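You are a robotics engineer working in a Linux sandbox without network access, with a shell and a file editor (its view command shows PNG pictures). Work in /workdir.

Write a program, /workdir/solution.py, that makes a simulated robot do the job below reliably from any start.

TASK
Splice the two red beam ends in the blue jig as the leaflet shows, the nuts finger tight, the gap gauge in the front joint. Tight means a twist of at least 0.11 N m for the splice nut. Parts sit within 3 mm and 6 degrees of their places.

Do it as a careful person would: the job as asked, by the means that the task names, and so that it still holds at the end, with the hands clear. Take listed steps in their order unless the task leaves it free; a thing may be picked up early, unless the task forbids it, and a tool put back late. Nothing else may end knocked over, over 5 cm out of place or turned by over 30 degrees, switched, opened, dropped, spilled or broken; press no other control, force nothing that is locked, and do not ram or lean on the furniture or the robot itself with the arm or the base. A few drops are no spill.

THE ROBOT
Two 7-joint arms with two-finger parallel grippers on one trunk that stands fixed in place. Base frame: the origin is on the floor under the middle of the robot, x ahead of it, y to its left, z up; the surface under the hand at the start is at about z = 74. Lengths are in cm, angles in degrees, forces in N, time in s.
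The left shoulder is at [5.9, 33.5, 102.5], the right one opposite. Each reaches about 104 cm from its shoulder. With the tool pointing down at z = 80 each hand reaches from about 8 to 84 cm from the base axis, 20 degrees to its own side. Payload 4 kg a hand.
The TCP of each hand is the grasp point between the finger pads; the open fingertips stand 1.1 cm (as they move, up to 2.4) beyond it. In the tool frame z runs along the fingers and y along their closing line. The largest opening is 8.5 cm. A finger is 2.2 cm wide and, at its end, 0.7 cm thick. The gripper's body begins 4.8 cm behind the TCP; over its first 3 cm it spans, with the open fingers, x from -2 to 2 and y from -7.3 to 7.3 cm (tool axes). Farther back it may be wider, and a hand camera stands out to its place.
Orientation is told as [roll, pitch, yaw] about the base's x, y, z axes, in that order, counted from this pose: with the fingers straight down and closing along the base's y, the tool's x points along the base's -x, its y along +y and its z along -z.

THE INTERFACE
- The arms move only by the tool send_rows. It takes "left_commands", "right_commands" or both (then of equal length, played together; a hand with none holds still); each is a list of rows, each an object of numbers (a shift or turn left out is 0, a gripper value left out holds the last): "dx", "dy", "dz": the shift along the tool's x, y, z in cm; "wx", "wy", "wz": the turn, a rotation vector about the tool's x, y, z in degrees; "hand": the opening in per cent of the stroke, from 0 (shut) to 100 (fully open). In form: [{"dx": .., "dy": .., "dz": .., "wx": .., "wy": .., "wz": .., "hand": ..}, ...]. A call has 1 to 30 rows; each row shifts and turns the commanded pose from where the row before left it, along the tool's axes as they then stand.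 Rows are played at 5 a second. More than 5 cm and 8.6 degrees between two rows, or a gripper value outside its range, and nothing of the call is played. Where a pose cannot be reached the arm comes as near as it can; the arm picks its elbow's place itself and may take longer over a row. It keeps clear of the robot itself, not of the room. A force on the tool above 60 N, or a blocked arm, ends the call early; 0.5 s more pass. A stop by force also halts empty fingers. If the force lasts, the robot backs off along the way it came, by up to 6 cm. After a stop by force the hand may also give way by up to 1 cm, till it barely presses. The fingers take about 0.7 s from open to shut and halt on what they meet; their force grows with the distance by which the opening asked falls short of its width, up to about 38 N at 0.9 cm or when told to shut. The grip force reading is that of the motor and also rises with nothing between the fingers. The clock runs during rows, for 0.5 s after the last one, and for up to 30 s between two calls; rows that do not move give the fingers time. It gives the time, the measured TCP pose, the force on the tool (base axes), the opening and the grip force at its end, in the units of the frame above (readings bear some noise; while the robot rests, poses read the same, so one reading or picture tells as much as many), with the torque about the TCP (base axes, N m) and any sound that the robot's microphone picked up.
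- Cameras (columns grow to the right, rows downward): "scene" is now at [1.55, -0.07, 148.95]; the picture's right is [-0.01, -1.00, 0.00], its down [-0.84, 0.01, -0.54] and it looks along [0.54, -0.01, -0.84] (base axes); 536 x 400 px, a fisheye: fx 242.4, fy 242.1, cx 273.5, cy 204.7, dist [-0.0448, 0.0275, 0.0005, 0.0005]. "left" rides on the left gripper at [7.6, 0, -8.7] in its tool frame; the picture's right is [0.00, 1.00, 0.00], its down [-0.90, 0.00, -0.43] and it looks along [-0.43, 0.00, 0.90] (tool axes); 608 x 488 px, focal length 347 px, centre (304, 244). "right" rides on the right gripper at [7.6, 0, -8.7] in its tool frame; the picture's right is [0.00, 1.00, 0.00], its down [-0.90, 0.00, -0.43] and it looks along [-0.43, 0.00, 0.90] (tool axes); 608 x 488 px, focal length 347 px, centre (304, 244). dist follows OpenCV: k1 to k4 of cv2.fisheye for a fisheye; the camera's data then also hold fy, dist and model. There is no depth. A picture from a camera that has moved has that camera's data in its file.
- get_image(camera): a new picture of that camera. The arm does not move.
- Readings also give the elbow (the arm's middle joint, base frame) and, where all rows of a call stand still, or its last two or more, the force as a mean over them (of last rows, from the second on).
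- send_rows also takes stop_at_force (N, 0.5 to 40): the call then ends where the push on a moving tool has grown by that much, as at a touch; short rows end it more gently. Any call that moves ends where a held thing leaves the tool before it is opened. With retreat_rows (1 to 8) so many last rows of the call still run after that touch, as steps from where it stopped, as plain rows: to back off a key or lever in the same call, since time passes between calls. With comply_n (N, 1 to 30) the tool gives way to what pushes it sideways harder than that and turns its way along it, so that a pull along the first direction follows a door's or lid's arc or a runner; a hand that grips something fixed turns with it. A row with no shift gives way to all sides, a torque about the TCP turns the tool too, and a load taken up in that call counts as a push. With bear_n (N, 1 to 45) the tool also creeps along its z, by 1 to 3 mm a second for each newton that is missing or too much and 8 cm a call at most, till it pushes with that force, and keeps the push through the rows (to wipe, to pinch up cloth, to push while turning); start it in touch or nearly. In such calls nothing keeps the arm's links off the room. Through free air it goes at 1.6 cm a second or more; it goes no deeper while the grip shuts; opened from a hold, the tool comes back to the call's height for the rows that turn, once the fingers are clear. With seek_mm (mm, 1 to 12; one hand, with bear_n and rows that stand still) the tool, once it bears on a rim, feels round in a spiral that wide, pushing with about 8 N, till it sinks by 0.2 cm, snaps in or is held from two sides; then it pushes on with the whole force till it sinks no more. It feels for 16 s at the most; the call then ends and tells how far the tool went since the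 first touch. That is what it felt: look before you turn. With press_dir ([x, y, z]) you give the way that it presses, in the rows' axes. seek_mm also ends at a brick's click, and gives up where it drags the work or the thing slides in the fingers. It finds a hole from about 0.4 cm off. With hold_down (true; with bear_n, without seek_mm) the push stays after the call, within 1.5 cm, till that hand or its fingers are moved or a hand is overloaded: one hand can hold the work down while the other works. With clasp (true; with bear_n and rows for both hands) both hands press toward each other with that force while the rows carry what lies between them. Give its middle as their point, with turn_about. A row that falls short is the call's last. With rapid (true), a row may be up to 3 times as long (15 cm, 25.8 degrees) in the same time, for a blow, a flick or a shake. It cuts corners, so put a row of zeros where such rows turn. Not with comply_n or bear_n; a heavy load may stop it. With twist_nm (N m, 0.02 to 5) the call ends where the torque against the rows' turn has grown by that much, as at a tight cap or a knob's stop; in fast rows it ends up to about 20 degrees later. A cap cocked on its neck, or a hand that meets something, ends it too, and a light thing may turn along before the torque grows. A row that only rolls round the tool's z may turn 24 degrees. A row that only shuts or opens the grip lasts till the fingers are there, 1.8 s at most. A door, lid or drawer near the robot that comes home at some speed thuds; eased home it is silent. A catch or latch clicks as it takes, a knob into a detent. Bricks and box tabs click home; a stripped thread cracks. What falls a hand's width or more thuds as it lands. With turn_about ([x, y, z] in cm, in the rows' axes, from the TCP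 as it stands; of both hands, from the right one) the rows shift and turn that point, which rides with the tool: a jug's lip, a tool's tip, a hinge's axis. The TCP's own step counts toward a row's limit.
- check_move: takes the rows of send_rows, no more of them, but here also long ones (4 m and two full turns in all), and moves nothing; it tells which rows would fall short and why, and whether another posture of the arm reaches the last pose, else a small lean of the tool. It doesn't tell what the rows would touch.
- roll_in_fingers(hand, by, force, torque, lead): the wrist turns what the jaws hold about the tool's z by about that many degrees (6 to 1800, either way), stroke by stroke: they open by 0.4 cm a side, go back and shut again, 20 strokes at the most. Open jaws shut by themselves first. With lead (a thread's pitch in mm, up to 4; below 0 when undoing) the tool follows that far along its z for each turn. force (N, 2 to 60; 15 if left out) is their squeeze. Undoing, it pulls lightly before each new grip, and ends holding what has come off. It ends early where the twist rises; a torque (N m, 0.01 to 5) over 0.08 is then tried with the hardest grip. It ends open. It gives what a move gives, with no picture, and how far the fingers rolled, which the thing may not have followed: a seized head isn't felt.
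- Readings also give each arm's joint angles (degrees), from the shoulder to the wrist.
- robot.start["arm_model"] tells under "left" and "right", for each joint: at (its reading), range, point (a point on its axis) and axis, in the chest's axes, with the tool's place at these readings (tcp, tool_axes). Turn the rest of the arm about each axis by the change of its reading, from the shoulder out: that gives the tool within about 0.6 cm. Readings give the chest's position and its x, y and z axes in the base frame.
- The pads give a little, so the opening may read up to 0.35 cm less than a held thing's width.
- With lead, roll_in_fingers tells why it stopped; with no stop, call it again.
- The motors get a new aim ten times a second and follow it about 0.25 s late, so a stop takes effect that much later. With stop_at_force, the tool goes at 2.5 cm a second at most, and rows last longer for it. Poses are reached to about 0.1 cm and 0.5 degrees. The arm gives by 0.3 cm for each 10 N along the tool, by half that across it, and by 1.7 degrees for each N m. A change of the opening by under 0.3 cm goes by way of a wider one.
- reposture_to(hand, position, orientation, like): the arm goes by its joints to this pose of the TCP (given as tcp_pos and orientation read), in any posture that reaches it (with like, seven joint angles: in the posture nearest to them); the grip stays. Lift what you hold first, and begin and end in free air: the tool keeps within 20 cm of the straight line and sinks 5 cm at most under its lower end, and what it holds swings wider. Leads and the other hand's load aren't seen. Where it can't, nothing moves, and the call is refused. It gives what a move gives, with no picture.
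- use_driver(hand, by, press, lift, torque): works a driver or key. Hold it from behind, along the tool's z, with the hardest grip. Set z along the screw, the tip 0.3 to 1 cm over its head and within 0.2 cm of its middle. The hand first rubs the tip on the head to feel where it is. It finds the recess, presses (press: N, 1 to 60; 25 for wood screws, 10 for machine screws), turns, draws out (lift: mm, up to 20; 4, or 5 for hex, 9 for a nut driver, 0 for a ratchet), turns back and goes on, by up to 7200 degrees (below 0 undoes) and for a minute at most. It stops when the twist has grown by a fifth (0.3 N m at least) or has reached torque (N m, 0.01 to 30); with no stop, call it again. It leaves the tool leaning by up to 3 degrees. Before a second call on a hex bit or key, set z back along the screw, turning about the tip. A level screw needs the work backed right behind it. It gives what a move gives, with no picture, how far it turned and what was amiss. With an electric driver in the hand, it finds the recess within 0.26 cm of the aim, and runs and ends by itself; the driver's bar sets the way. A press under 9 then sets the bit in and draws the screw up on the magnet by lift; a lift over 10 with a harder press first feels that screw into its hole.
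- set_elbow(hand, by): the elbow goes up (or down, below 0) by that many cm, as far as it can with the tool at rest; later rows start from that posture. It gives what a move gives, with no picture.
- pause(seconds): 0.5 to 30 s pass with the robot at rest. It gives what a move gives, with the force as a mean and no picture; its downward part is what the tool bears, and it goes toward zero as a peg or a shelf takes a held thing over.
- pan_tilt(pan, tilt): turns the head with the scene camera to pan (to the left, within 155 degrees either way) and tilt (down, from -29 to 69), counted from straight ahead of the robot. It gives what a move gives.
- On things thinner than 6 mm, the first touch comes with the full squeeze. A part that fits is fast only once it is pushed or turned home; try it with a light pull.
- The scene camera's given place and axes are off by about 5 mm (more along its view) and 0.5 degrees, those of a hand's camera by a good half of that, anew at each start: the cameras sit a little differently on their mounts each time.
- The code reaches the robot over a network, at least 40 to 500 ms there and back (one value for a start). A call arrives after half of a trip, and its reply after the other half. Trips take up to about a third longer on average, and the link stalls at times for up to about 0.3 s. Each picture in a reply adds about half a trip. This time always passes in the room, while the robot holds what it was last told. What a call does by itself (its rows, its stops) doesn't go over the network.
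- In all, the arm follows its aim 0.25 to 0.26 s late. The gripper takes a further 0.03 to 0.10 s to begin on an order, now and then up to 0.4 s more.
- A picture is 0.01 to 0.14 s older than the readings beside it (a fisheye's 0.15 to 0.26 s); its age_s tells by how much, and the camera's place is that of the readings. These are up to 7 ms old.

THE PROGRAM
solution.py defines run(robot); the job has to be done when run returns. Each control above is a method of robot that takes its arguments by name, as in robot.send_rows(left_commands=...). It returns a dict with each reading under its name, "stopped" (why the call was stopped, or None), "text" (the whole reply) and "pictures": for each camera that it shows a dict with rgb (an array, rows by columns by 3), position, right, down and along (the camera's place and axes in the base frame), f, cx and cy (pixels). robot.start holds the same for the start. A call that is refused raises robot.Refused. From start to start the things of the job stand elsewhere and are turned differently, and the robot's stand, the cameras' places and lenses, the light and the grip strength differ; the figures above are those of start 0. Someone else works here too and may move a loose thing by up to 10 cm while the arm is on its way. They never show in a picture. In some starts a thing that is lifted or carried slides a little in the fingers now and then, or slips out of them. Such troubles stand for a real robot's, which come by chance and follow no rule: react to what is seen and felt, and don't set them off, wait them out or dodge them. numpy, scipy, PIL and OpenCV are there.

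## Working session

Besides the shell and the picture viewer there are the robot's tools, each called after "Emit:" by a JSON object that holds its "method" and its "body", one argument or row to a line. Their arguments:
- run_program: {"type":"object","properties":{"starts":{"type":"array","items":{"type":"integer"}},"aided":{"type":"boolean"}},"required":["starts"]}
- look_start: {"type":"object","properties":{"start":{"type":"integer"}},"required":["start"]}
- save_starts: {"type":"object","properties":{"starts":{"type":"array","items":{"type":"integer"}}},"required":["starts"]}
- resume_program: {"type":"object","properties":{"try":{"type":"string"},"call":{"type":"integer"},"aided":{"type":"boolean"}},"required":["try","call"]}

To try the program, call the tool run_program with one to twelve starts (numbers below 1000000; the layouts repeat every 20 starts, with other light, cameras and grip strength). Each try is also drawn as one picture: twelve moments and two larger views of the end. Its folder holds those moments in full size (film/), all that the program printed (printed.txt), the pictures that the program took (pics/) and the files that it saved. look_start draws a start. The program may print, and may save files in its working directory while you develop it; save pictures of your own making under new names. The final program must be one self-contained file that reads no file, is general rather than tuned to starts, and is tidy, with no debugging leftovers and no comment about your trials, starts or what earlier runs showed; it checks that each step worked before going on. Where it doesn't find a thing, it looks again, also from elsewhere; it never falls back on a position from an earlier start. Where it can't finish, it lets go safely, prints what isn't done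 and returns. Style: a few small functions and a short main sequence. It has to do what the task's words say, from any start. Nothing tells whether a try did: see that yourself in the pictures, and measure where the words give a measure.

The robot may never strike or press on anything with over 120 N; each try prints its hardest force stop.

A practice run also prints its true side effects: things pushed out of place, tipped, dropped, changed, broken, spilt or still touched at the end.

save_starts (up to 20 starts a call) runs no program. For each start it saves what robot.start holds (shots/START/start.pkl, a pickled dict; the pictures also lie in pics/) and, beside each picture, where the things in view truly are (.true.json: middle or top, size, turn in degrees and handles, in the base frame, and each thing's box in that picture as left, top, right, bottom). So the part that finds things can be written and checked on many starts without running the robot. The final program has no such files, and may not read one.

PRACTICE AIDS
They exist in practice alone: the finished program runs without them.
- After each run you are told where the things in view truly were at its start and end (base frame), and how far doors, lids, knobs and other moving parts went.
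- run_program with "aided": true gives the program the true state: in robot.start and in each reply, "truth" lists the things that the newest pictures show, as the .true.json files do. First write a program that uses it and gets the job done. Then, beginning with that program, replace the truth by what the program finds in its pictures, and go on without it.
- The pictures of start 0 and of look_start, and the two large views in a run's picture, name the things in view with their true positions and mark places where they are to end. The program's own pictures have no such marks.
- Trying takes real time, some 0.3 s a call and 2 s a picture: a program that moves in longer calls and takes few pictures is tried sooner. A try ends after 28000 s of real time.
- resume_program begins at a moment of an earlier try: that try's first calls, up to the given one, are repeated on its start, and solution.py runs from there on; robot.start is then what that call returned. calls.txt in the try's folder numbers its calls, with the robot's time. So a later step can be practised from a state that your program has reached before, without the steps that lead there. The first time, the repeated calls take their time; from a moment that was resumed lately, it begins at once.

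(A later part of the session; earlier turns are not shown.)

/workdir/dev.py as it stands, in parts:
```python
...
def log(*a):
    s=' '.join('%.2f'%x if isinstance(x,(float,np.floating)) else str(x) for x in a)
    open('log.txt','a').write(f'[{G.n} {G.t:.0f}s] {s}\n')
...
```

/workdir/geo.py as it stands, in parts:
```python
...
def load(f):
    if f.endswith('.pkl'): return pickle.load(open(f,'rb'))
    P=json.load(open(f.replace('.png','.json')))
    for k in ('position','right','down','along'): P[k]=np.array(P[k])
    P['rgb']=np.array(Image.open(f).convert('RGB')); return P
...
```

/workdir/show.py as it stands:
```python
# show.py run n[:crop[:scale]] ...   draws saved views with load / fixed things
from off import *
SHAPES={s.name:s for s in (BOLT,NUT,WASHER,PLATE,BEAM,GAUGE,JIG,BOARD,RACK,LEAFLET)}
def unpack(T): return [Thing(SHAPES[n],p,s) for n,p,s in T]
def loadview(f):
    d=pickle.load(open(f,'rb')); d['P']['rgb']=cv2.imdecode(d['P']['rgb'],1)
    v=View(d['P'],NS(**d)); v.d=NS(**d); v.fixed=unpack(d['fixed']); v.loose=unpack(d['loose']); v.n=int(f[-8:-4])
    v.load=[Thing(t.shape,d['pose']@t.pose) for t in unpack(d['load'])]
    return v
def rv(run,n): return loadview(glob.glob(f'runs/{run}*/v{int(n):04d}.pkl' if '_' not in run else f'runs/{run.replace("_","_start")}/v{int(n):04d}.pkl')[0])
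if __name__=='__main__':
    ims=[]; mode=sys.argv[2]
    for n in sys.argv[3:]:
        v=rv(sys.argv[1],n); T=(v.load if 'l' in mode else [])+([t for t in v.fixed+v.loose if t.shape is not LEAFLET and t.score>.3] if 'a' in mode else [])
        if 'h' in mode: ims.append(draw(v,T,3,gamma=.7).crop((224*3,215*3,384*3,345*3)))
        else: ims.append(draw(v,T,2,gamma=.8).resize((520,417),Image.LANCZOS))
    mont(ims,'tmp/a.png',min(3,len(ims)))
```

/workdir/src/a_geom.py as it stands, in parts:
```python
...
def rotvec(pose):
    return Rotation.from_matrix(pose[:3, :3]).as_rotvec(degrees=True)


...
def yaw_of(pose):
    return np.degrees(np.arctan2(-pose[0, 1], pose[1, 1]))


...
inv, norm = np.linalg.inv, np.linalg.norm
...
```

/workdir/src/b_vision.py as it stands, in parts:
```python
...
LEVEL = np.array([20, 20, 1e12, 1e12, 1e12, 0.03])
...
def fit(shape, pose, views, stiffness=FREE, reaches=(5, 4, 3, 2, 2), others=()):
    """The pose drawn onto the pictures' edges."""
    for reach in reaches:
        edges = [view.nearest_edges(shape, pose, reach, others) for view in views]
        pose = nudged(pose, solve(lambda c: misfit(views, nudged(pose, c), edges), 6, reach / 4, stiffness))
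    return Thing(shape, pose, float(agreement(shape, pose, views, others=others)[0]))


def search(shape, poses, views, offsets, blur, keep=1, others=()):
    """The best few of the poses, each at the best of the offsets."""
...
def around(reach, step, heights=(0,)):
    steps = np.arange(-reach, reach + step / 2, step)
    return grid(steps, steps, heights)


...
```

```bash
cd /workdir; for f in runs/011_*; do echo == $f; grep -v 'last look\|\] down\|gripped\|in hand\|truth-b\|touch\|placed\|STATE' $f/log.txt | cut -c1-400; done
```

```text
== runs/011_start0
[94 111s] jig [60.06  0.04] 0.07 [(array([-0.08,  0.  , -0.1 ]), array([0.  , 0.12, 0.22])), (array([ 0.17, -0.13,  0.11]), array([-0.11, -0.04,  0.14]))]
[94 111s] jig100 leaf100 boar100 rack100 beam61 beam60 gap 62 cove69 cove63 wash69 wash69 wash68 wash68 nut58 bolt56 nut56 bolt56 nut55 bolt52 bolt51 nut46
[105 152s] FOUND bolt [ 41.86 -22.72  75.88] 21.09 0.00 0.43 fit ('right', -28, 0, 0)
[149 213s] FOUND bolt [56.97 -9.82 76.83] 46.54 0.00 0.47 fit ('right', -25, 0, 0)
[190 268s] FOUND bolt [56.48 -4.02 76.83] 3.59 0.00 0.51 fit ('right', -11, 0, 0)
[214 307s]   stopped: stopped in row 3 (right hand): it sank and bears again, or is held from two sides; the commanded pose is now the measured one
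[214 307s] seek [-0.14 -0.05 -0.05] [ 0.   0.6 -0.2]
[232 331s] FOUND bolt [ 74.19 -26.51  75.88] 11.74 0.00 0.50 fit ('right', -28, 0, 0)
[267 381s] FOUND cover plate [44.07 27.04 76.3 ] 0.04 0.00 0.65 fit ('left', -28, 0, 0)
[301 433s] FOUND beam end [68.89 21.58 76.75] 156.81 0.00 0.65 fit ('left', -28, 0, 0)
[340 496s] FOUND beam end [71.1  39.13 76.75] 25.44 0.00 0.64 fit ('left', -28, 0, 0)
[343 501s] TROUBLE the beam end is no longer there [66.86 37.12 84.51]
[362 525s] FOUND beam end [77.12 31.17 76.75] 24.64 0.00 0.62 fit ('left', -28, 0, 0)
[393 573s] FOUND cover plate [53.06 27.05 76.3 ] 0.08 0.00 0.65 fit ('left', -28, 0, 0)
[430 633s] FOUND washer [ 48.88 -35.97  75.72] -88.07 0.00 0.60 fit ('right', -25, 0, 0)
[468 685s] FOUND washer [ 55.36 -29.8   74.92] -94.41 0.00 0.62 fit ('right', -20, 0, 0)
[501 733s] FOUND washer [ 55.91 -22.18  74.92] -0.18 0.00 0.61 fit ('right', -20, 0, 0)
[539 787s] FOUND washer [ 48.87 -25.97  75.72] -51.21 0.00 0.61 fit ('right', -25, 0, 0)
[586 849s] FOUND nut [ 60.19 -29.92  75.3 ] 52.82 0.00 0.50 fit ('right', -25, 0, 0)
[602 937s] roll ['head pan, tilt: [0.1, 52.1]', 'fingers rolled: 970.0', 'strokes: 6'] [-0.07 -0.04  0.62]
[603 1007s] roll ['head pan, tilt: [0.1, 52.1]', 'fingers rolled: 900.0', 'strokes: 6'] [-0.04  0.04  0.33]
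[604 1044s]   stopped: the twist at the wrist rose to the torque asked for
[604 1044s] roll ['fingers rolled: 296.0', 'strokes: 4', 'stopped: the twist at the wrist rose to the torque asked for'] [-0.04  0.06  0.17]
[620 1063s] FOUND nut [ 59.85 -35.38  75.3 ] 21.48 0.00 0.55 fit ('right', -25, 0, 0)
[638 1152s] roll ['head pan, tilt: [0.1, 52.1]', 'fingers rolled: 980.0', 'strokes: 6'] [ 0.07 -0.02  0.75]
[639 1223s] roll ['head pan, tilt: [0.1, 52.1]', 'fingers rolled: 900.0', 'strokes: 6'] [-0.07  0.02  0.38]
[640 1260s]   stopped: the twist at the wrist rose to the torque asked for
[640 1260s] roll ['fingers rolled: 271.0', 'strokes: 4', 'stopped: the twist at the wrist rose to the torque asked for'] [-0.04  0.05  0.33]
[656 1280s] FOUND nut [ 50.85 -41.2   74.5 ] -48.11 0.00 0.54 MOVE None
[656 1280s] TROUBLE there is no way to take hold of the nut [ 50.82 -41.16  85.49]
[675 1307s] FOUND nut [ 50.86 -41.21  74.5 ] -48.11 0.00 0.53 MOVE None
[675 1307s] TROUBLE there is no way to take hold of the nut [ 50.92 -41.25  85.54]
[694 1334s] FOUND nut [ 50.85 -41.21  74.5 ] -47.99 0.00 0.54 MOVE None
[694 1334s] TROUBLE there is no way to take hold of the nut [ 50.82 -41.29  85.48]
[713 1362s] FOUND nut [ 50.85 -41.2   74.5 ] -47.92 0.00 0.54 MOVE None
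[713 1362s] TROUBLE there is no way to take hold of the nut [ 50.93 -41.31  85.41]
[732 1389s] FOUND nut [ 50.85 -41.2   74.5 ] -48.16 0.00 0.54 MOVE None
[732 1389s] TROUBLE there is no way to take hold of the nut [ 50.87 -41.22  85.65]
[751 1416s] FOUND nut [ 50.86 -41.2   74.5 ] -48.16 0.00 0.54 MOVE None
[751 1416s] TROUBLE there is no way to take hold of the nut [ 50.9  -41.31  85.49]
[770 1444s] FOUND nut [ 50.86 -41.2   74.5 ] -48.12 0.00 0.53 MOVE None
[770 1444s] TROUBLE there is no way to take hold of the nut [ 50.91 -41.26  85.53]
[789 1471s] FOUND nut [ 50.86 -41.2   74.5 ] -48.08 0.00 0.54 MOVE None
[789 1471s] TROUBLE there is no way to take hold of the nut [ 50.78 -41.23  85.44]
[799 1486s] Traceback (most recent call last):
  File "solution.py", line 1134, in run
    install(b,*STEPS[i]); save(b,i+1)
    ~~~~~~~^^^^^^^^^^^^^
  File "solution.py", line 1075, in install
    raise Trouble("gave up")
<run_path>.Trouble: gave up

== runs/011_start17
[94 124s] jig [54.94 -0.09] -0.02 [(array([-0.07,  0.21, -0.09]), array([-0.15,  0.24, -0.19])), (array([ 0.21,  0.02, -0.11]), array([ 0.18,  0.22, -0.31]))]
[94 124s] jig100 leaf100 boar100 rack100 beam60 beam60 gap 63 cove69 cove63 wash69 wash69 wash66 wash60 nut56 nut56 bolt53 nut52 bolt47 bolt45 nut38 bolt36
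[105 170s] FOUND bolt [ 43.27 -43.8   75.88] 0.37 0.00 0.45 fit ('right', -28, 0, 0)
[136 223s] FOUND bolt [66.09 -2.01 75.88] 18.66 0.00 0.44 fit ('right', -28, 0, 0)
[166 270s] FOUND bolt [ 76.11 -19.03  75.88] 29.91 0.00 0.47 MOVE ('right', -25, 12, 12)
[182 314s] set down [ 0.05  0.03 -0.05]
[194 329s] FOUND bolt [38.89  0.04 75.88] 1.12 0.00 0.44 fit ('right', -28, 0, 0)
[227 383s] FOUND bolt [44.93  6.56 74.83] 82.17 96.73 0.39 MOVE ('left', 9, 36, 61)
[244 415s] set down [0.02 0.01 1.  ]
[256 432s] FOUND bolt [41.36 -0.22 75.88] 0.95 0.00 0.47 fit ('left', -28, 0, 0)
[294 487s] FOUND cover plate [38.94 26.93 76.3 ] -0.07 0.00 0.65 fit ('left', -27, 0, 0)
[325 542s] FOUND beam end [67.77 37.05 76.75] 143.69 0.00 0.64 fit ('left', -28, 0, 0)
[359 602s] FOUND beam end [62.84 21.83 76.75] 66.65 0.00 0.62 fit ('left', -27, 0, 0)
[391 655s] FOUND cover plate [47.94 26.9  76.3 ] -0.08 0.00 0.64 fit ('left', -27, 0, 0)
[426 717s] FOUND washer [ 43.69 -36.08  75.72] -97.74 0.00 0.61 fit ('right', -25, 0, 0)
[466 780s] FOUND washer [ 43.69 -21.09  75.72] -30.49 0.00 0.61 fit ('right', -25, 0, 0)
[504 840s] FOUND washer [ 48.05 -22.38  74.92] 59.44 0.00 0.59 fit ('right', -20, 0, 0)
[511 855s] TROUBLE the fingers missed the washer [ 48.08 -22.33  77.44]
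[532 890s] FOUND washer [ 48.73 -22.25  74.92] 59.92 0.00 0.58 fit ('right', -20, 0, 0)
[555 940s]   stopped: stopped in row 3 (right hand): it sank and bears again, or is held from two sides; the commanded pose is now the measured one
[555 940s] seek [ 0.02 -0.26 -0.39] [ 0.9 -0.8  1.5]
[573 963s] FOUND washer [ 45.56 -30.98  75.44] 118.90 27.50 0.63 MOVE ('right', -17, 27, 0)
[588 997s] set down [-0.    0.05 -0.02]
[600 1013s] FOUND washer [41.31  0.08 74.12] -91.25 0.00 0.67 fit ('right', -20, 0, 0)
[613 1035s]   stopped: stopped in row 8 (right hand): the held thing left the tool; the commanded pose is now the measured one
[613 1035s] TROUBLE the washer slipped out of the fingers [50.1  -4.63 87.63]
[634 1065s] FOUND washer [46.69 -2.02 74.12] -95.05 0.00 0.66 MOVE None
[634 1065s] TROUBLE there is no way to take hold of the washer [46.68 -2.04 85.14]
[653 1100s] FOUND washer [46.67 -2.   74.12] -101.42 0.00 0.65 MOVE None
[653 1100s] TROUBLE there is no way to take hold of the washer [46.69 -1.97 85.16]
[672 1135s] FOUND washer [46.68 -2.   74.12] -98.95 0.00 0.66 MOVE None
[672 1135s] TROUBLE there is no way to take hold of the washer [46.63 -1.99 85.18]
[691 1169s] FOUND washer [46.67 -2.01 74.12] -103.30 0.00 0.66 fit ('right', -7, 0, 0)
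[721 1220s] FOUND nut [ 51.21 -27.27  75.3 ] -10.13 0.00 0.53 fit ('right', -25, 0, 0)
[736 1312s] roll ['head pan, tilt: [0.0, 52.0]', 'fingers rolled: 980.0', 'strokes: 6'] [-0.04 -0.19  0.61]
[737 1383s] roll ['head pan, tilt: [0.0, 52.0]', 'fingers rolled: 900.0', 'strokes: 6'] [ 0.05 -0.04  0.41]
[738 1420s]   stopped: the twist at the wrist rose to the torque asked for
[738 1420s] roll ['fingers rolled: 271.0', 'strokes: 4', 'stopped: the twist at the wrist rose to the torque asked for'] [ 0.08 -0.08  0.33]
[754 1441s] FOUND nut [ 52.   -22.55  75.3 ] -2.94 0.00 0.52 fit ('right', -25, 0, 0)
[772 1535s] roll ['head pan, tilt: [0.0, 52.0]', 'fingers rolled: 990.0', 'strokes: 6'] [ 0.02 -0.11  0.7 ]
[773 1604s] roll ['head pan, tilt: [0.0, 52.0]', 'fingers rolled: 900.0', 'strokes: 6'] [ 0.11 -0.1   0.46]
[774 1632s]   stopped: the grip shut on nothing
[774 1632s] roll ['fingers rolled: 119.0', 'strokes: 2', 'stopped: the grip shut on nothing'] [-0.05 -0.13  0.76]
[790 1655s] FOUND nut [ 49.42 -36.06  75.3 ] 31.34 0.00 0.53 fit ('right', -25, 0, 0)
[799 1677s]   stopped: stopped in row 15 (right hand): the held thing left the tool; the commanded pose is now the measured one
[799 1677s] TROUBLE the nut slipped out of the fingers [54.83 -2.48 85.22]
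[820 1708s] FOUND nut [ 51.4  -16.02  75.04] 144.90 88.62 0.40 MOVE None
[820 1708s] TROUBLE there is no way to take hold of the nut [ 51.51 -16.01  85.93]
[848 1760s] FOUND nut [ 53.44 -30.88  75.77] 40.17 88.79 0.40 MOVE ('right', 0, 36, 53)
[866 1802s] set down [-0.01  0.    0.54]
[878 1818s] FOUND nut [41.38 -0.04 74.5 ] 49.45 0.00 0.51 fit ('right', -25, 0, 0)
[903 1870s] seek [-0.04 -0.08  1.1 ] [3.8 3.8 6.4]
[905 1931s] roll ['head pan, tilt: [0.0, 52.0]', 'fingers rolled: 820.0', 'strokes: 6'] [-0.04 -0.09  0.7 ]
[906 2001s] roll ['head pan, tilt: [0.0, 52.0]', 'fingers rolled: 900.0', 'strokes: 6'] [-0.04 -0.02  0.27]
[907 2050s]   stopped: the twist at the wrist rose to the torque asked for
[907 2050s] roll ['fingers rolled: 450.0', 'strokes: 5', 'stopped: the twist at the wrist rose to the torque asked for'] [ 0.06 -0.06  0.16]
[923 2072s] FOUND nut [ 51.37 -16.05  74.92] -20.01 88.33 0.49 MOVE None
[923 2072s] TROUBLE there is no way to take hold of the nut [ 51.37 -15.99  86.02]
[942 2102s] FOUND nut [ 51.4  -16.07  74.9 ] 26.73 88.14 0.47 MOVE None
[942 2102s] TROUBLE there is no way to take hold of the nut [ 51.3  -16.06  85.82]
[961 2132s] FOUND nut [ 51.38 -16.05  74.89] -2.41 88.20 0.49 MOVE None
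[961 2132s] TROUBLE there is no way to take hold of the nut [ 51.41 -16.08  85.84]
[980 2163s] FOUND nut [ 51.38 -16.06  74.91] 10.99 88.56 0.50 MOVE None
[980 2163s] TROUBLE there is no way to take hold of the nut [ 51.41 -16.08  85.89]
[999 2193s] FOUND nut [ 51.39 -16.05  74.92] -5.83 88.50 0.50 MOVE None
[999 2193s] TROUBLE there is no way to take hold of the nut [ 51.34 -16.02  85.81]
[1018 2223s] FOUND nut [ 51.38 -16.07  74.92] 20.57 87.73 0.47 MOVE None
[1018 2223s] TROUBLE there is no way to take hold of the nut [ 51.43 -16.08  86.01]
[1037 2253s] FOUND nut [ 51.36 -16.06  74.88] -14.26 88.74 0.49 MOVE None
[1037 2253s] TROUBLE there is no way to take hold of the nut [ 51.36 -16.11  85.96]
[1056 2284s] FOUND nut [ 51.39 -16.03  74.93] 0.40 88.65 0.49 MOVE None
[1056 2284s] TROUBLE there is no way to take hold of the nut [ 51.37 -16.12  85.95]
[1066 2300s] Traceback (most recent call last):
  File "solution.py", line 1134, in run
    install(b,*STEPS[i]); save(b,i+1)
    ~~~~~~~^^^^^^^^^^^^^
  File "solution.py", line 1075, in install
    raise Trouble("gave up")
<run_path>.Trouble: gave up

== runs/011_start2
[93 131s] jig [60.    5.07] -0.06 [(array([ 0.28,  0.07, -0.58]), array([-0.04, -0.12, -0.08])), (array([-0.19, -0.02, -0.15]), array([-0.41, -0.09,  0.31]))]
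[93 131s] jig100 leaf100 boar100 rack100 beam62 beam62 gap 59 cove69 cove63 wash70 wash69 wash69 wash68 nut56 nut54 nut54 nut52 bolt52 bolt52 bolt51 bolt51
[104 160s] FOUND bolt [ 49.53 -39.01  75.88] 50.60 0.00 0.46 MOVE ('right', -28, 0, 0)
[118 190s] set down [-0.2  -0.02  0.02]
[130 207s] FOUND bolt [46.42  5.13 75.88] 43.13 0.00 0.40 fit ('left', -25, 0, 0)
[166 269s] FOUND bolt [ 70.44 -13.15  75.88] 7.89 0.00 0.47 fit ('right', -28, 0, 0)
[213 340s] FOUND bolt [ 58.98 -24.95  76.68] 44.68 0.00 0.46 fit ('right', -28, 0, 0)
[242 386s]   stopped: stopped in row 3 (right hand): it sank and bears again, or is held from two sides; the commanded pose is now the measured one
[242 386s] seek [-0.14 -0.   -0.06] [-0.8 -0.3  0.1]
[260 412s] FOUND bolt [44.72 -3.07 75.88] -8.11 0.00 0.50 fit ('right', -28, 0, 0)
[298 471s] FOUND cover plate [44.   32.09 76.3 ] -0.10 0.00 0.65 fit ('left', -27, 0, 0)
[336 534s] FOUND beam end [66.8  25.02 76.75] -179.91 0.00 0.63 fit ('left', -28, 0, 0)
[368 596s] FOUND beam end [68.73 37.67 76.75] 100.72 0.00 0.66 fit ('left', -28, 0, 0)
[404 656s] FOUND cover plate [52.99 32.09 76.3 ] -0.09 0.00 0.65 fit ('left', -27, 0, 0)
[441 723s] FOUND washer [ 48.72 -25.95  75.72] -65.52 0.00 0.63 MOVE ('right', -25, 0, 0)
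[458 759s] set down [0.03 0.07 0.22]
[470 776s] FOUND washer [46.59 -0.8  74.12] -89.86 0.00 0.68 fit ('left', -18, 0, 0)
[509 842s] FOUND washer [ 48.71 -20.94  75.72] -98.88 0.00 0.64 fit ('right', -25, 0, 0)
[547 903s] FOUND washer [ 48.71 -15.93  75.72] -9.90 0.00 0.63 fit ('right', -25, 0, 0)
[577 956s]   stopped: stopped in row 3 (right hand): it sank and bears again, or is held from two sides; the commanded pose is now the measured one
[577 956s] seek [-0.27 -0.1   0.68] [1.7 1.1 0.9]
[595 981s] FOUND washer [ 48.22 -30.94  75.72] -26.42 0.00 0.64 fit ('right', -25, 0, 0)
[623 1031s]   stopped: stopped in row 3 (right hand): it sank and bears again, or is held from two sides; the commanded pose is now the measured one
[623 1031s] seek [ 0.03 -0.43 -0.03] [-0.1  0.6  1. ]
[641 1057s] FOUND nut [ 54.91 -30.78  75.3 ] 21.09 0.00 0.53 MOVE ('right', -25, 0, 0)
[657 1086s] set down [ 0.07 -0.17 -0.2 ]
[669 1103s] FOUND nut [46.53 -0.91 74.5 ] 22.72 0.00 0.53 fit ('left', -22, 0, 0)
[689 1196s] roll ['head pan, tilt: [0.1, 52.0]', 'fingers rolled: 810.0', 'strokes: 6'] [-0.03 -0.11  0.7 ]
[690 1266s] roll ['head pan, tilt: [0.1, 52.0]', 'fingers rolled: 900.0', 'strokes: 6'] [ 0.01 -0.16  0.38]
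[691 1315s]   stopped: the twist at the wrist rose to the torque asked for
[691 1315s] roll ['fingers rolled: 450.0', 'strokes: 5', 'stopped: the twist at the wrist rose to the torque asked for'] [-0.05 -0.14  0.2 ]
[709 1342s] FOUND nut [ 56.   -19.34  75.3 ] -10.22 0.00 0.51 fit ('right', -25, 0, 0)
[726 1432s] roll ['head pan, tilt: [0.1, 52.0]', 'fingers rolled: 970.0', 'strokes: 6'] [-0.05 -0.04  0.65]
[727 1502s] roll ['head pan, tilt: [0.1, 52.0]', 'fingers rolled: 900.0', 'strokes: 6'] [-0.07 -0.07  0.25]
[728 1539s]   stopped: the twist at the wrist rose to the torque asked for
[728 1539s] roll ['fingers rolled: 296.0', 'strokes: 4', 'stopped: the twist at the wrist rose to the torque asked for'] [-0.09 -0.05  0.17]
[744 1562s] FOUND nut [ 60.47 -15.12  75.3 ] 46.90 0.00 0.55 fit ('right', -25, 0, 0)
[763 1653s] roll ['head pan, tilt: [0.1, 52.0]', 'fingers rolled: 980.0', 'strokes: 6'] [-0.11 -0.12  0.77]
[764 1723s] roll ['head pan, tilt: [0.1, 52.0]', 'fingers rolled: 900.0', 'strokes: 6'] [-0.1  -0.07  0.34]
[765 1760s]   stopped: the twist at the wrist rose to the torque asked for
[765 1760s] roll ['fingers rolled: 270.0', 'strokes: 4', 'stopped: the twist at the wrist rose to the torque asked for'] [-0.1  -0.09  0.29]
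[781 1783s] FOUND nut [ 52.81 -23.55  75.3 ] 28.60 0.00 0.54 fit ('right', -25, 0, 0)
[798 1871s] roll ['head pan, tilt: [0.1, 52.0]', 'fingers rolled: 990.0', 'strokes: 6'] [-0.1  -0.04  0.7 ]
[799 1941s] roll ['head pan, tilt: [0.1, 52.0]', 'fingers rolled: 900.0', 'strokes: 6'] [-0.15  0.04  0.35]
[800 1978s]   stopped: the twist at the wrist rose to the torque asked for
[800 1978s] roll ['fingers rolled: 270.0', 'strokes: 4', 'stopped: the twist at the wrist rose to the torque asked for'] [-0.13  0.    0.26]
[818 2007s] FOUND gap gauge [50.2  17.51 75.4 ] 179.92 0.00 0.61 fit ('left', -25, 0, 0)
[845 2057s]   stopped: stopped in row 3 (left hand): it sank and bears again, or is held from two sides; the commanded pose is now the measured one
[845 2057s] seek [-0.1  -0.07  1.05] [1.6 0.3 1.4]
[853 2084s] seek [-0.04 -0.23  1.02] [0.9 3.2 6. ]
[855 2087s] TROUBLE the gap gauge does not go into its place [55.26  4.62 85.39]
[861 2099s] set down [ 0.09 -0.11 -0.05]
[882 2131s] FOUND gap gauge [46.47 -1.06 75.4 ] -37.66 0.00 0.59 fit ('left', -28, 0, 0)
[903 2171s]   stopped: stopped in row 3 (left hand): it sank and bears again, or is held from two sides; the commanded pose is now the measured one
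[903 2171s] seek [-0.03  0.13  0.44] [ 2.   0.3 -1.9]
[912 2183s] END
== runs/011_start4
[94 116s] jig [49.98 -9.98] -0.02 [(array([-0.59,  0.26, -1.07]), array([-0.15, -0.07,  0.07])), (array([-0.01,  0.01,  0.07]), array([ 0.08,  0.11, -0.01]))]
[94 116s] jig100 leaf100 boar100 rack100 beam63 beam59 gap 65 cove69 cove63 wash67 wash67 wash65 wash63 bolt55 bolt53 nut52 nut52 nut52 nut51 bolt51 nut39 bolt33 bolt26
[103 154s] FOUND bolt [31.33  2.5  75.88] -6.50 0.00 0.47 fit ('left', -28, 0, 0)
[139 205s] FOUND bolt [ 36.39 -22.83  75.88] 20.29 0.00 0.47 fit ('right', -28, 0, 0)
[151 224s]   stopped: stopped in row 5 (right hand): the held thing left the tool; the commanded pose is now the measured one
[151 224s] TROUBLE the bolt slipped out of the fingers [ 36.38 -22.87  82.54]
[172 254s] FOUND bolt [ 33.01 -13.59  75.88] 15.45 0.00 0.39 fit ('right', -28, 0, 0)
[204 298s] FOUND bolt [ 36.58 -22.66  75.88] 8.61 0.00 0.42 fit ('right', -28, 0, 0)
[235 344s] FOUND bolt [ 38.68 -16.73  74.79] 83.67 96.64 0.37 MOVE ('left', 14, 36, 61)
[252 376s] set down [-0.04 -0.03  0.17]
[264 392s] FOUND bolt [36.33 -3.98 75.88] 0.09 0.00 0.46 fit ('left', -28, 0, 0)
[296 437s] FOUND cover plate [33.98 17.03 76.3 ] -0.05 0.00 0.66 fit ('left', -28, 0, 0)
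[326 485s] FOUND beam end [59.11 10.97 76.75] 2.73 0.00 0.63 fit ('left', -28, 0, 0)
[358 541s] FOUND beam end [49.59 38.35 76.75] 39.61 0.00 0.65 fit ('left', -28, 0, 0)
[388 589s] FOUND cover plate [42.99 17.04 76.3 ] -0.09 0.00 0.65 fit ('left', -28, 0, 0)
[425 650s] FOUND washer [ 38.83 -36.02  75.72] 6.22 0.00 0.63 fit ('right', -25, 0, 0)
[456 695s] FOUND washer [ 38.81 -31.03  75.72] 21.75 0.00 0.60 fit ('right', -25, 0, 0)
[489 743s] FOUND washer [ 44.31 -31.78  74.92] -104.17 0.00 0.61 fit ('right', -20, 0, 0)
[496 754s] TROUBLE the fingers missed the washer [ 44.44 -31.71  77.45]
[517 784s] FOUND washer [ 44.09 -31.78  74.92] -90.42 0.00 0.59 fit ('right', -20, 0, 0)
[526 798s] TROUBLE the fingers missed the washer [ 44.29 -31.75  77.42]
[547 827s] FOUND washer [ 43.62 -31.75  74.92] 16.87 0.00 0.60 fit ('right', -20, 0, 0)
[585 877s] FOUND washer [ 38.82 -46.07  75.72] 5.76 0.00 0.61 fit ('right', -25, 0, 0)
[609 918s]   stopped: stopped in row 3 (right hand): it sank and bears again, or is held from two sides; the commanded pose is now the measured one
[609 918s] seek [ 0.11 -0.19  0.01] [-1.3  1.1  0.7]
[627 939s] FOUND nut [ 48.39 -25.55  74.5 ] 57.12 0.00 0.52 MOVE None
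[627 939s] TROUBLE there is no way to take hold of the nut [ 48.36 -25.52  85.55]
[646 967s] FOUND nut [ 48.41 -25.55  74.5 ] 56.78 0.00 0.54 MOVE None
[646 967s] TROUBLE there is no way to take hold of the nut [ 48.37 -25.61  85.56]
[665 995s] FOUND nut [ 48.39 -25.56  74.5 ] 57.37 0.00 0.55 MOVE None
[665 995s] TROUBLE there is no way to take hold of the nut [ 48.35 -25.49  85.52]
[684 1022s] FOUND nut [ 48.4  -25.54  74.5 ] 57.27 0.00 0.55 MOVE None
[684 1022s] TROUBLE there is no way to take hold of the nut [ 48.43 -25.61  85.55]
[703 1050s] FOUND nut [ 48.39 -25.55  74.5 ] 57.46 0.00 0.54 MOVE None
[703 1050s] TROUBLE there is no way to take hold of the nut [ 48.44 -25.53  85.51]
[722 1078s] FOUND nut [ 48.4  -25.55  74.5 ] 57.26 0.00 0.54 MOVE None
[722 1078s] TROUBLE there is no way to take hold of the nut [ 48.45 -25.57  85.5 ]
[741 1105s] FOUND nut [ 48.4  -25.57  74.5 ] 57.93 0.00 0.51 MOVE None
[741 1105s] TROUBLE there is no way to take hold of the nut [ 48.38 -25.56  85.47]
[760 1133s] FOUND nut [ 48.39 -25.55  74.5 ] 57.48 0.00 0.53 MOVE None
[760 1133s] TROUBLE there is no way to take hold of the nut [ 48.47 -25.55  85.45]
[770 1148s] Traceback (most recent call last):
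  File "solution.py", line 1134, in run
    install(b,*STEPS[i]); save(b,i+1)
    ~~~~~~~^^^^^^^^^^^^^
  File "solution.py", line 1075, in install
    raise Trouble("gave up")
<run_path>.Trouble: gave up
```

```bash
cd /workdir && cat > sec.sh <<'E'
#!/bin/bash
# sec.sh run from to
awk -v a=$2 -v b=$3 '{ if (match($0,/^\[[0-9]+ /)) n=substr($0,2,RLENGTH-2)+0; if (n>=a && n<=b) print }' runs/${1/_/_start}/log.txt | sed 's/ [0-9]*s\]/]/; s/  */ /g; s/\[ /[/g; s/0\.\([0-9]\)/.\1/g' | cut -c1-${4:-200}
E
chmod +x sec.sh; ./sec.sh 011_2 470 630 | grep -v stopped; ./sec.sh 011_2 818 912 | grep -v stopped; ./sec.sh 011_4 489 575 | grep -v stopped
```

```text
[470] FOUND washer [46.59 -.8 74.12] -89.86 .00 .68 fit ('left', -18, 0, 0)
[475] last look [.01 0. -0. ] 1.41 .63
[482] down True [-.16 .04 -.07] [-.1 -.1 -.16]
[483] gripped 2.35 [-1.4 -.1 3.3]
[487] truth-believed [-.03 .03 .06] yaw -2.84 tilt 0
[487] in hand 2.35 kept [-.03 0. -.01] [-.01 -.11 0. ] .44 slid [-.35 .01 .44] [-.07 -3.41 -.12] .51
[490] touch [.12 -.05 .03] [-.01 -.11 .09] [.3 .2 1. ]
[498] placed [.07 .01 -.05] [-1.42 -.62 -2.62] .61
[498] truth-believed [.1 -.12 -.03] yaw -2.94 tilt 0
[498] === STATE 9 call 498
[509] FOUND washer [48.71 -2.94 75.72] -98.88 .00 .64 fit ('right', -25, 0, 0)
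[512] last look [-.02 0. -0. ] .10 .63
[519] down False [-.05 .15 -.33] [-.1 .1 .05]
[520] gripped 2.33 [-1.4 -1. 3. ]
[524] truth-believed [.19 -.1 -.01] yaw -6.92 tilt 0
[524] in hand 2.33 kept [-.04 0. -.03] [-0. -.8 -0. ] .30 slid [-.18 .01 .06] [-.05 -.65 -.02] .40
[530] touch [.04 -.1 .21] [-.05 .15 0. ] [.3 .3 -.2]
[538] placed [.03 0. .01] [2.3 -.14 1.24] .45
[538] truth-believed [.1 -.02 -.03] yaw -3.94 tilt 0
[538] === STATE 10 call 538
[547] FOUND washer [48.71 -15.93 75.72] -9.90 .00 .63 fit ('right', -25, 0, 0)
[550] last look [-.02 -.01 -0. ] -.30 .63
[557] down False [-.11 .12 -.36] [-0. -0. -.08]
[558] gripped 2.36 [.6 -.8 0. ]
[562] truth-believed [.25 -.1 -.01] yaw -4.80 tilt 1
[562] in hand 2.36 kept [-.02 -0. -.02] [-0. -.05 -0. ] .12 slid [.01 .01 -.33] [-.11 .3 .01] .34
[568] touch [-.07 .08 1.57] [.3 -.1 .15] [.4 -.4 -.1]
[571] truth-believed [.21 -.21 -.29] yaw -4.78 tilt 1
[571] in hand 2.36 kept [-.01 0. -0. ] [0. .4 -0. ] .40 slid [-.65 .02 .9 ] [-.01 -5.73 -.03] .42
[576] touch [-.03 .05 1.63] [-.01 .3 -.15] [-.3 -.5 -.5]
[577] seek [-.27 -.1 .68] [1.7 1.1 .9]
[578] touch [-.27 -.1 .67] [.3 .6 .6]
[586] placed [-.01 -.1 0. ] [1.79 .04 .93] .48
[586] truth-believed [.01 -.12 -.03] yaw -5.94 tilt 0
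[586] === STATE 11 call 586
[595] FOUND washer [48.22 -3.94 75.72] -26.42 .00 .64 fit ('right', -25, 0, 0)
[598] last look [-.03 -.01 -0. ] -1.91 .64
[605] down False [-.02 .06 -.32] [-.2 -.1 .1]
[606] gripped 2.41 [.1 .6 .4]
[610] truth-believed [.23 -.16 .05] yaw .43 tilt 2
[610] in hand 2.41 kept [-.04 -0. -.03] [-0. .12 0. ] .17 slid [-.48 .01 .41] [-.18 -2.15 -.26] .37
[613] touch [-.01 -.01 .96] [-.37 .16 -.38] [.2 .1 1.1]
[616] truth-believed [-.03 .25 .48] yaw -.31 tilt 3
[616] in hand 2.41 kept [.01 0. 0. ] [-.01 .12 -.01] .24 slid [-1.07 .01 1.44] [-.13 -14.93 -.53] .30
[622] touch [.03 -.06 .96] [.3 .17 .11] [-.1 -.9 .1]
[623] seek [.03 -.43 -.03] [-.1 .6 1. ]
[624] touch [.06 -.42 -.03] [-.5 .7 .4]
[818] FOUND gap gauge [5.2 17.51 75.4 ] 179.92 .00 .61 fit ('left', -25, 0, 0)
[821] last look [.02 .01 -0. ] -.48 .62
[828] down False [.07 -.06 .03] [0. .4 -.05]
[829] gripped 1.72 [-.3 -.4 -.1]
[833] truth-believed [-.03 -.16 .05] yaw -.05 tilt 0
[833] in hand 1.72 kept [0. 0. .01] [-.01 -.14 .57] .36 slid [-.07 0. .15] [.02 .28 .8 ] .39
[839] touch [-.01 -.07 1.13] [-.11 -.24 .16] [.7 .5 .7]
[842] truth-believed [-.05 -.15 -.02] yaw 1.22 tilt 0
[842] in hand 1.68 kept [-0. -0. .02] [0. .39 -0. ] .37 slid [-.15 0. .19] [.02 2.28 .01] .35
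[844] touch [0. -.11 1.15] [-.11 .15 -.34] [1. -.3 1. ]
[845] seek [-.1 -.07 1.05] [1.6 .3 1.4]
[846] touch [-.09 -.07 1.05] [1.5 -.1 2. ]
[849] truth-believed [.03 -.09 -.01] yaw 1.02 tilt 1
[849] in hand 1.68 kept [-.01 -0. .01] [.02 -.11 -.45] .40 slid [-.14 0. .21] [.26 .86 -.42] .43
[852] touch [0. -.15 1.15] [.01 -.06 .2 ] [.2 -.2 .4]
[853] seek [-.04 -.23 1.02] [.9 3.2 6. ]
[854] touch [-.02 -.21 1.05] [.8 -.2 .2]
[855] TROUBLE the gap gauge does not go into its place [55.26 4.62 85.39]
[859] truth-believed [-.08 -.14 .06] yaw .16 tilt 0
[859] in hand 1.65 kept [.02 0. .02] [-.03 -.41 1.41] .41 slid [-.09 0. .2 ] [-.01 -.23 1.68] .44
[861] set down [.09 -.11 -.05]
[882] FOUND gap gauge [46.47 -1.06 75.4 ] -37.66 .00 .59 fit ('left', -28, 0, 0)
[885] last look [.01 .01 -0. ] -.41 .63
[889] down False [.07 .1 -.11] [-.1 -0. .43]
[890] gripped 1.70 [.4 .1 -.7]
[894] truth-believed [.06 -.08 .03] yaw -.23 tilt 0
[894] in hand 1.70 kept [-.01 -0. 0. ] [0. .75 -.03] .37 slid [-.15 -0. .15] [.08 1.28 .21] .39
[897] touch [.02 -.07 1.18] [0. -.15 .07] [.2 -1.8 .7]
[900] truth-believed [-.04 -.04 .04] yaw -.76 tilt 1
[900] in hand 1.70 kept [-.01 0. .01] [-.02 -.37 .5 ] .39 slid [-.12 0. .14] [-.19 -1.06 .33] .42
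[902] touch [-.02 -.05 1.14] [-.03 -.03 .07] [1.1 -1. 1.3]
[903] seek [-.03 .13 .44] [2. .3 -1.9]
[904] touch [-.02 .14 .22] [2.1 -1.9 -.9]
[912] placed [0. .07 0. ] [0. .26 4.12] .62
[912] truth-believed [.02 .02 -.05] yaw 4.06 tilt 0
[912] === STATE 17 call 912
[912] END
[489] FOUND washer [44.31 -31.78 74.92] -104.17 .00 .61 fit ('right', -20, 0, 0)
[492] last look [0. .01 -0. ] -.27 .57
[495] down True [-.01 .02 -.08] [.1 0. .18]
[496] gripped .00 [.9 .7 7.5]
[496] TROUBLE the fingers missed the washer [44.44 -31.71 77.45]
[517] FOUND washer [44.09 -31.78 74.92] -9.42 .00 .59 fit ('right', -20, 0, 0)
[520] last look [.04 .02 -0. ] .22 .57
[525] down True [.04 .06 -.06] [0. -.2 .02]
[526] gripped .00 [.4 -.6 6.8]
[526] TROUBLE the fingers missed the washer [44.29 -31.75 77.42]
[547] FOUND washer [43.62 -31.75 74.92] 16.87 .00 .60 fit ('right', -20, 0, 0)
[550] last look [.01 .01 -0. ] -3.05 .59
[557] down True [.07 -.03 -.09] [-0. .1 .05]
[558] gripped 2.28 [.4 -.4 1.8]
[562] truth-believed [.04 -.04 -.01] yaw .17 tilt 1
[562] in hand 2.28 kept [-0. 0. -0.] [-.01 -.2 -0. ] .34 slid [-.05 .01 .06] [-.18 -1.59 -.07] .35
[568] touch [.05 .05 .03] [-.2 -.3 -.24] [-.4 -.5 .1]
```

```bash
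cd /workdir && sed -i 's/s\/0\\.\\(\[0-9\]\\)\/.\\1\/g/s\/\\b0\\.\\([0-9]\\)\/.\\1\/g/' sec.sh && python show.py 011_2 hl 487 524 562 610 616 722 833 842 900
```

```text
(no output)
```

```bash
cd /workdir && grep -h -B1 "in hand" runs/011_*/log.txt | grep -v '^--' | sed 's/ [0-9]*s\]/]/; s/  */ /g; s/\[ /[/g; s/\b0\.\([0-9]\)/.\1/g' | awk '/truth/{t=$0; sub(/.*believed/,"",t); next} {w=$4; if (w>1.8 && w<2.25) print $0, "T",t; t=""}' | cut -c1-200
```

```text
[598] in hand 1.87 kept [.01 -0. 0. ] [-0. -1.63 -.54] .41 slid [-.06 -0. .09] [-.15 -2.65 -.68] .42 T  [-.01 -.1 -.06] yaw .06 tilt 0
[634] in hand 1.91 kept [-.04 -0. -.03] [-.02 -.85 -.59] .38 slid [-.12 -0. .08] [-.3 -1.78 -.98] .40 T  [-.03 -.13 .01] yaw .02 tilt 1
[733] in hand 1.88 kept [.01 -0. .01] [0. -1.39 -.61] .44 slid [-.01 -0. .04] [.05 -2.14 -.96] .44 T  [.08 .07 -.06] yaw -.23 tilt 0
[765] in hand 1.85 kept [-.01 -0. -0. ] [-.01 -1.3 -.6 ] .41 slid [-.15 -0. .21] [-.12 -2.69 -2.17] .44 T  [.08 .1 -.05] yaw .16 tilt 0
[864] in hand 1.89 kept [-.04 0. -.03] [0. .01 .07] .29 slid [0. .01 .1 ] [-.59 20.84 5.31] .36 T  [-.01 .09 -.16] yaw 29.83 tilt 178
[892] in hand 1.88 kept [-.06 -0. -.04] [-.01 -.46 .06] .60 slid [-.21 -.01 .17] [-.1 -1.91 .07] .59 T  [.01 .07 -.04] yaw -.16 tilt 180
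[899] in hand 1.88 kept [.03 0. .03] [.03 -.7 .2 ] .53 slid [-.02 0. .1 ] [.52 -1.25 .55] .54 T  [.06 .04 -.17] yaw -.10 tilt 179
[655] in hand 1.92 kept [-.03 -0. -.02] [-.01 .23 .34] .13 slid [-.3 .01 .18] [-.24 -.46 2.75] .32 T  [.23 -.1 .05] yaw -.85 tilt 0
[682] in hand 1.88 kept [-.05 0. -.03] [.01 -.46 .32] .44 slid [-.29 0. .32] [-.17 -2.64 1.23] .48 T  [.02 -.05 -.01] yaw .33 tilt 0
[722] in hand 1.93 kept [.01 0. 0. ] [.02 -.5 .33] .24 slid [-.4 .01 .49] [.44 -3.29 3.34] .28 T  [.11 -.06 .01] yaw 1.07 tilt 0
[759] in hand 1.86 kept [-.02 0. -.01] [.01 .16 .36] .25 slid [.11 .01 -.21] [.02 .35 3.18] .29 T  [.14 -0. -0. ] yaw .06 tilt 1
[793] in hand 1.86 kept [-.05 0. -.03] [.03 -.12 .04] .35 slid [-.09 .01 -.02] [.11 -.7 2.39] .41 T  [.15 -.1 -.09] yaw .13 tilt 0
```

View /workdir/tmp/a.png

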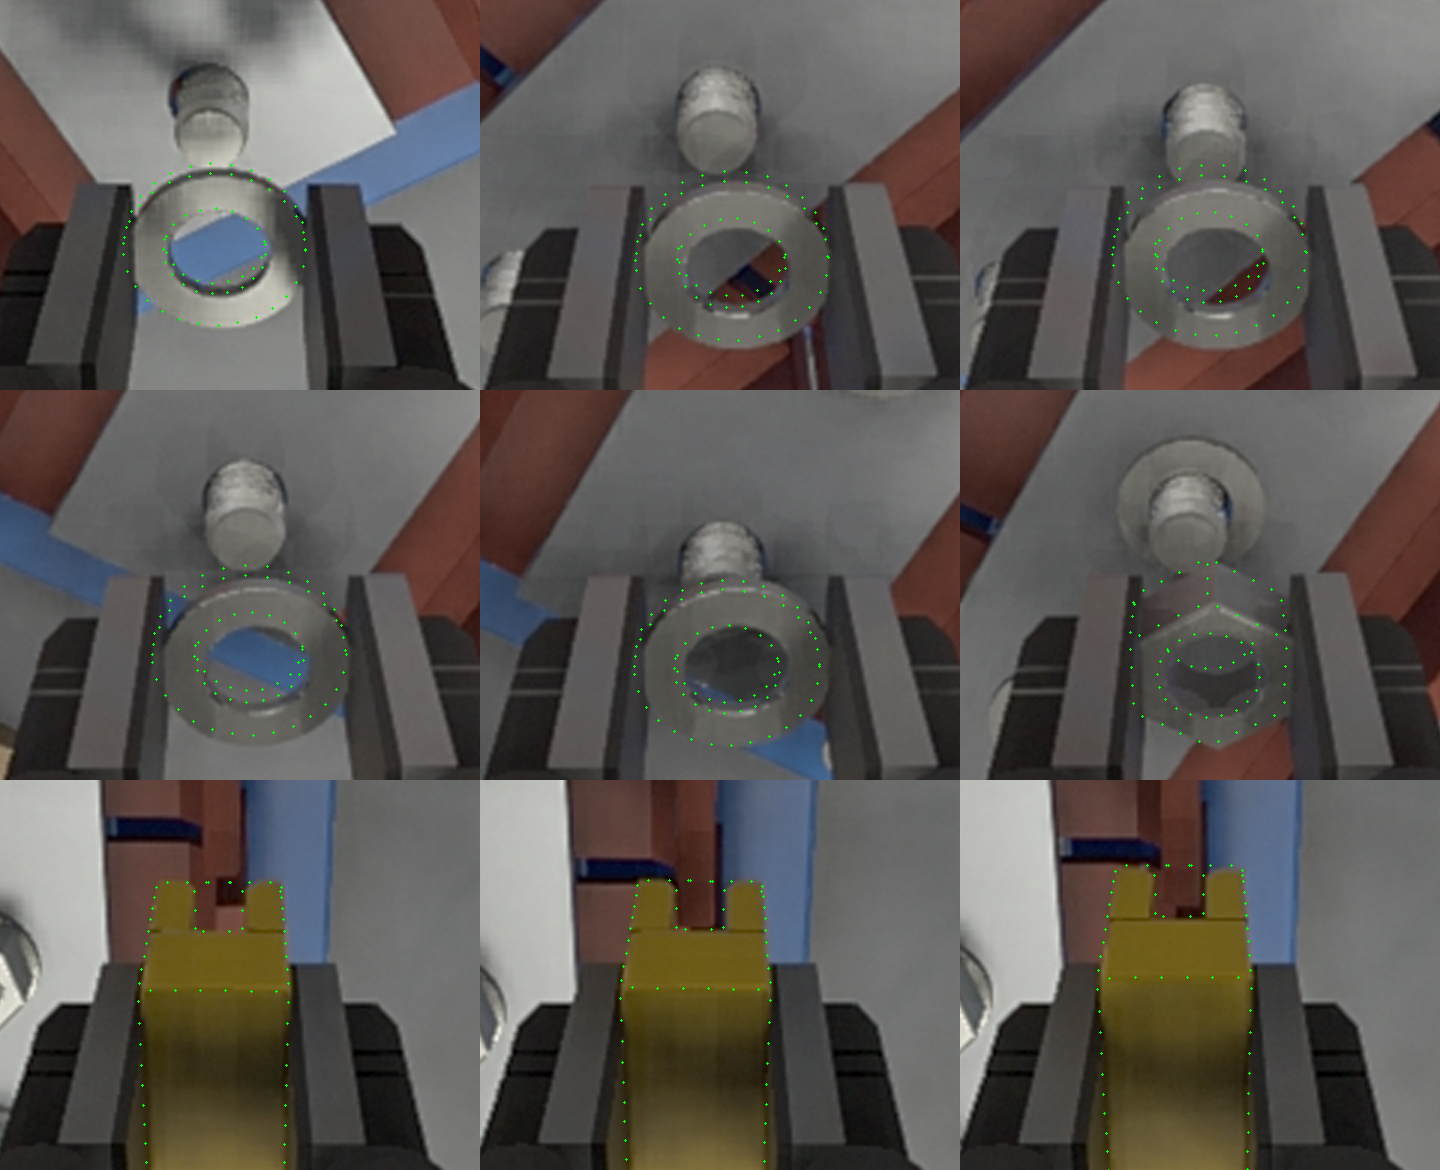

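```bash
cd /workdir && cat > t9.py <<'E'
from show import *
cv2.setNumThreads(1)
for run in sys.argv[1:]:
  for R in sorted(glob.glob(f'runs/{run}*')):
    S=pickle.load(open(R+'/state0.pkl','rb')); bias=np.r_[S['jig'][:2,3]-np.round(S['jig'][:2,3]),0]
    print(R,bias,S['arms'][1]['bias'][:3,3],rotvec(S['arms'][1]['bias'])); prev=None; out=[]
    for f in sorted(glob.glob(R+'/v*.pkl')):
        d=pickle.load(open(f,'rb'))
        if d['load'] and not prev:
            v=loadview(f); t=v.load[0]; tool=d['pose']
            T=[x for x in d['truth'] if t.shape.name in x['name'] and norm(t.pose[:3,3]-x['centre'])<2]
            e=(T[0]['centre']+bias-t.pose[:3,3])@tool[:3,:3] if T else None
            v.pose=inv(tool)@v.pose; held=inv(tool)@t.pose
            p=search(t.shape,[held],[v],around(.5,.04),0.6)[0]; r=fit(t.shape,p,[v],LEVEL,(2,2))
            out.append(f"{v.n} {d['side'][0]} {t.shape.name[:3]} yaw{yaw_of(tool):.0f} T{e} V{(r.pose-held)[:2,3]} {r.score:.2f}".replace('0.','.').replace('  ',' '))
        prev=d['load']
    for a in range(0,len(out),2): print('  '+' | '.join(out[a:a+2]))
E
python t9.py 011
```

```text
runs/011_start0 [0.06 0.04 0.  ] [-0.    0.03 -0.  ] [-0.    0.    0.12]
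  119 r bol yaw-90 T[.06 .08 .02] V[.04 .06] .41 | 161 r bol yaw106 T[ .23 -.08 -.05] V[ .11 -.07] .44
  203 r bol yaw120 T[ .1 -.03 -.1 ] V[-.04 -.08] .40 | 244 r bol yaw135 T[ .07 .11 -.03] V[-.01 .08] .38
  281 l cov yaw90 T[-.  -.04 -. ] V[ .02 -.09] .51 | 317 l bea yaw90 T[-.18 .06 .27] V[-.05 .03] .29
  373 l bea yaw90 T[-.03 -.05 .04] V[-.04 -.08] .41 | 409 l cov yaw90 T[-.04 -.07 . ] V[-.07 -.08] .52
  445 r was yaw-45 T[-.16 .04 -.1 ] V[-.19 -.03] .44 | 480 r was yaw-45 T[-.05 -.07 .04] V[-.02 -.03] .41
  513 r was yaw-60 T[ .04 .03 -.08] V[-.05 .06] .37 | 554 r was yaw-60 T[-.17 -.  -.05] V[-.23 -. ] .48
  598 r nut yaw-60 T[-.07 .02 .06] V[ .01 -.01] .35 | 634 r nut yaw-60 T[-.09 -.02 -.01] V[-.04 -.05] .38
runs/011_start17 [-0.06 -0.09  0.  ] [-0.  -0.2 -0. ] [-0.    0.    0.03]
  116 r bol yaw-45 T[ .03 -.05 -.05] V[.04 . ] .39 | 147 r bol yaw-75 T[ .01 -.02 .01] V[-.05 -.08] .36
  180 r bol yaw-15 T[ .11 .06 -.02] V[.11 .05] .58 | 205 r bol yaw-45 T[ .01 .01 -. ] V[-.04 -.01] .38
  242 l bol yaw29 T[-.08 .01 .21] V[.06 .04] .35 | 271 l bol yaw45 T[ .02 -.03 -.04] V[.16 .45] .10
  306 l cov yaw90 T[-.01 .04 .02] V[-.03 .07] .54 | 337 l bea yaw90 T[.21 .14 .2 ] V[.22 .39] .25
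  371 l bea yaw90 T[.11 .04 .78] V[ .25 -.14] .24 | 404 l cov yaw90 T[ .2  .05 -.04] V[.14 .08] .55
  440 r was yaw-45 T[ .2  .01 -.01] V[.14 .03] .33 | 478 r was yaw-45 T[ .17 .03 -.04] V[ .17 -. ] .38
  544 r was yaw-60 T[ .2 -.03 -.05] V[ .21 -.02] .30 | 586 r was yaw-40 T[ .18 -.01 -.07] V[.18 .01] .37
  702 r was yaw-60 T[ .09 .  -.02] V[ .16 -.02] .40 | 733 r nut yaw-60 T[-.03 .01 .06] V[ .03 -.02] .40
  765 r nut yaw-60 T[-.  .02 .05] V[-.01 -.01] .38 | 864 r nut yaw110 T[-.14 .07 .08] V[-.09 .06] .37
  892 r nut yaw120 T[-.01 .05 .04] V[-.08 -.01] .59
runs/011_start2 [-0.    0.07  0.  ] [-0.14  0.08 -0.  ] [-0.    0.   -0.03]
  116 r bol yaw-50 T[-.09 .08 -.01] V[-.08 .08] .34 | 144 l bol yaw60 T[ .02 .07 -.02] V[-.01 .1 ] .29
  181 r bol yaw-75 T[ .03 .18 -.03] V[-.01 .14] .41 | 227 r bol yaw105 T[ .07 -.12 -.01] V[ .51 -.13] .08
  275 r bol yaw135 T[ .06 -.05 -.04] V[-.  -.03] .39 | 313 l cov yaw90 T[-.01 .01 -.01] V[-.03 -.01] .55
  349 l bea yaw91 T[-.13 -.11 .34] V[-.09 -.14] .19 | 382 l bea yaw-90 T[.08 .03 .23] V[.13 .37] .27
  418 l cov yaw90 T[-.15 .06 -.07] V[-.15 .02] .53 | 456 r was yaw-41 T[-.15 .09 -.01] V[-.19 .08] .36
  487 l was yaw60 T[-.07 .08 -.06] V[-.06 .07] .57 | 524 r was yaw-45 T[-.15 .11 .01] V[-.14 .07] .45
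  562 r was yaw-45 T[-.19 .15 .01] V[-.23 .09] .41 | 610 r was yaw-61 T[-.19 .16 -.05] V[-.19 .09] .46
  655 r nut yaw-40 T[-.2  .13 -.05] V[-.15 .1 ] .41 | 682 l nut yaw60 T[-.02 -.  .01] V[-.08 .04] .44
  722 r nut yaw-60 T[-.05 .1 -.01] V[-.02 .11] .38 | 759 r nut yaw-60 T[-.01 .15 -. ] V[-.03 .13] .39
  793 r nut yaw-60 T[-.1  .12 .09] V[-.09 .1 ] .49 | 833 l gap yaw90 T[ .09 .03 -.05] V[.03 .07] .32
  894 l gap yaw90 T[ .01 -.05 -.03] V[-.04 . ] .37
runs/011_start4 [-0.02  0.02  0.  ] [-0.11 -0.06 -0.  ] [ 0.   -0.    0.18]
  115 l bol yaw45 T[.03 .03 . ] V[-.02 .01] .27 | 184 r bol yaw-60 T[ .05 .04 -.07] V[.01 .07] .31
  215 r bol yaw-75 T[-.09 .03 .04] V[-.02 .03] .33 | 250 l bol yaw29 T[-.17 .1  .1 ] V[-.13 .11] .43
  276 l bol yaw30 T[ .05 .04 -.03] V[-.23 -.48] .16 | 307 l cov yaw90 T[ .02 -.01 -.01] V[-.06 -.02] .49
  338 l bea yaw91 T[-.03 -.  .31] V[-.02 .37] .31 | 369 l bea yaw90 T[.01 .  .11] V[ .04 -.09] .42
  404 l cov yaw90 T[-.08 .06 .01] V[-.1 -.02] .49 | 437 r was yaw-45 T[-.11 .02 -.03] V[-.17 .03] .42
  467 r was yaw-61 T[-.1 -.01 -.02] V[-.11 .07] .30 | 562 r was yaw-60 T[-.03 .01 .01] V[-.04 .09] .33
  597 r was yaw-60 T[-.1  .05 .01] V[-.17 .05] .47
```

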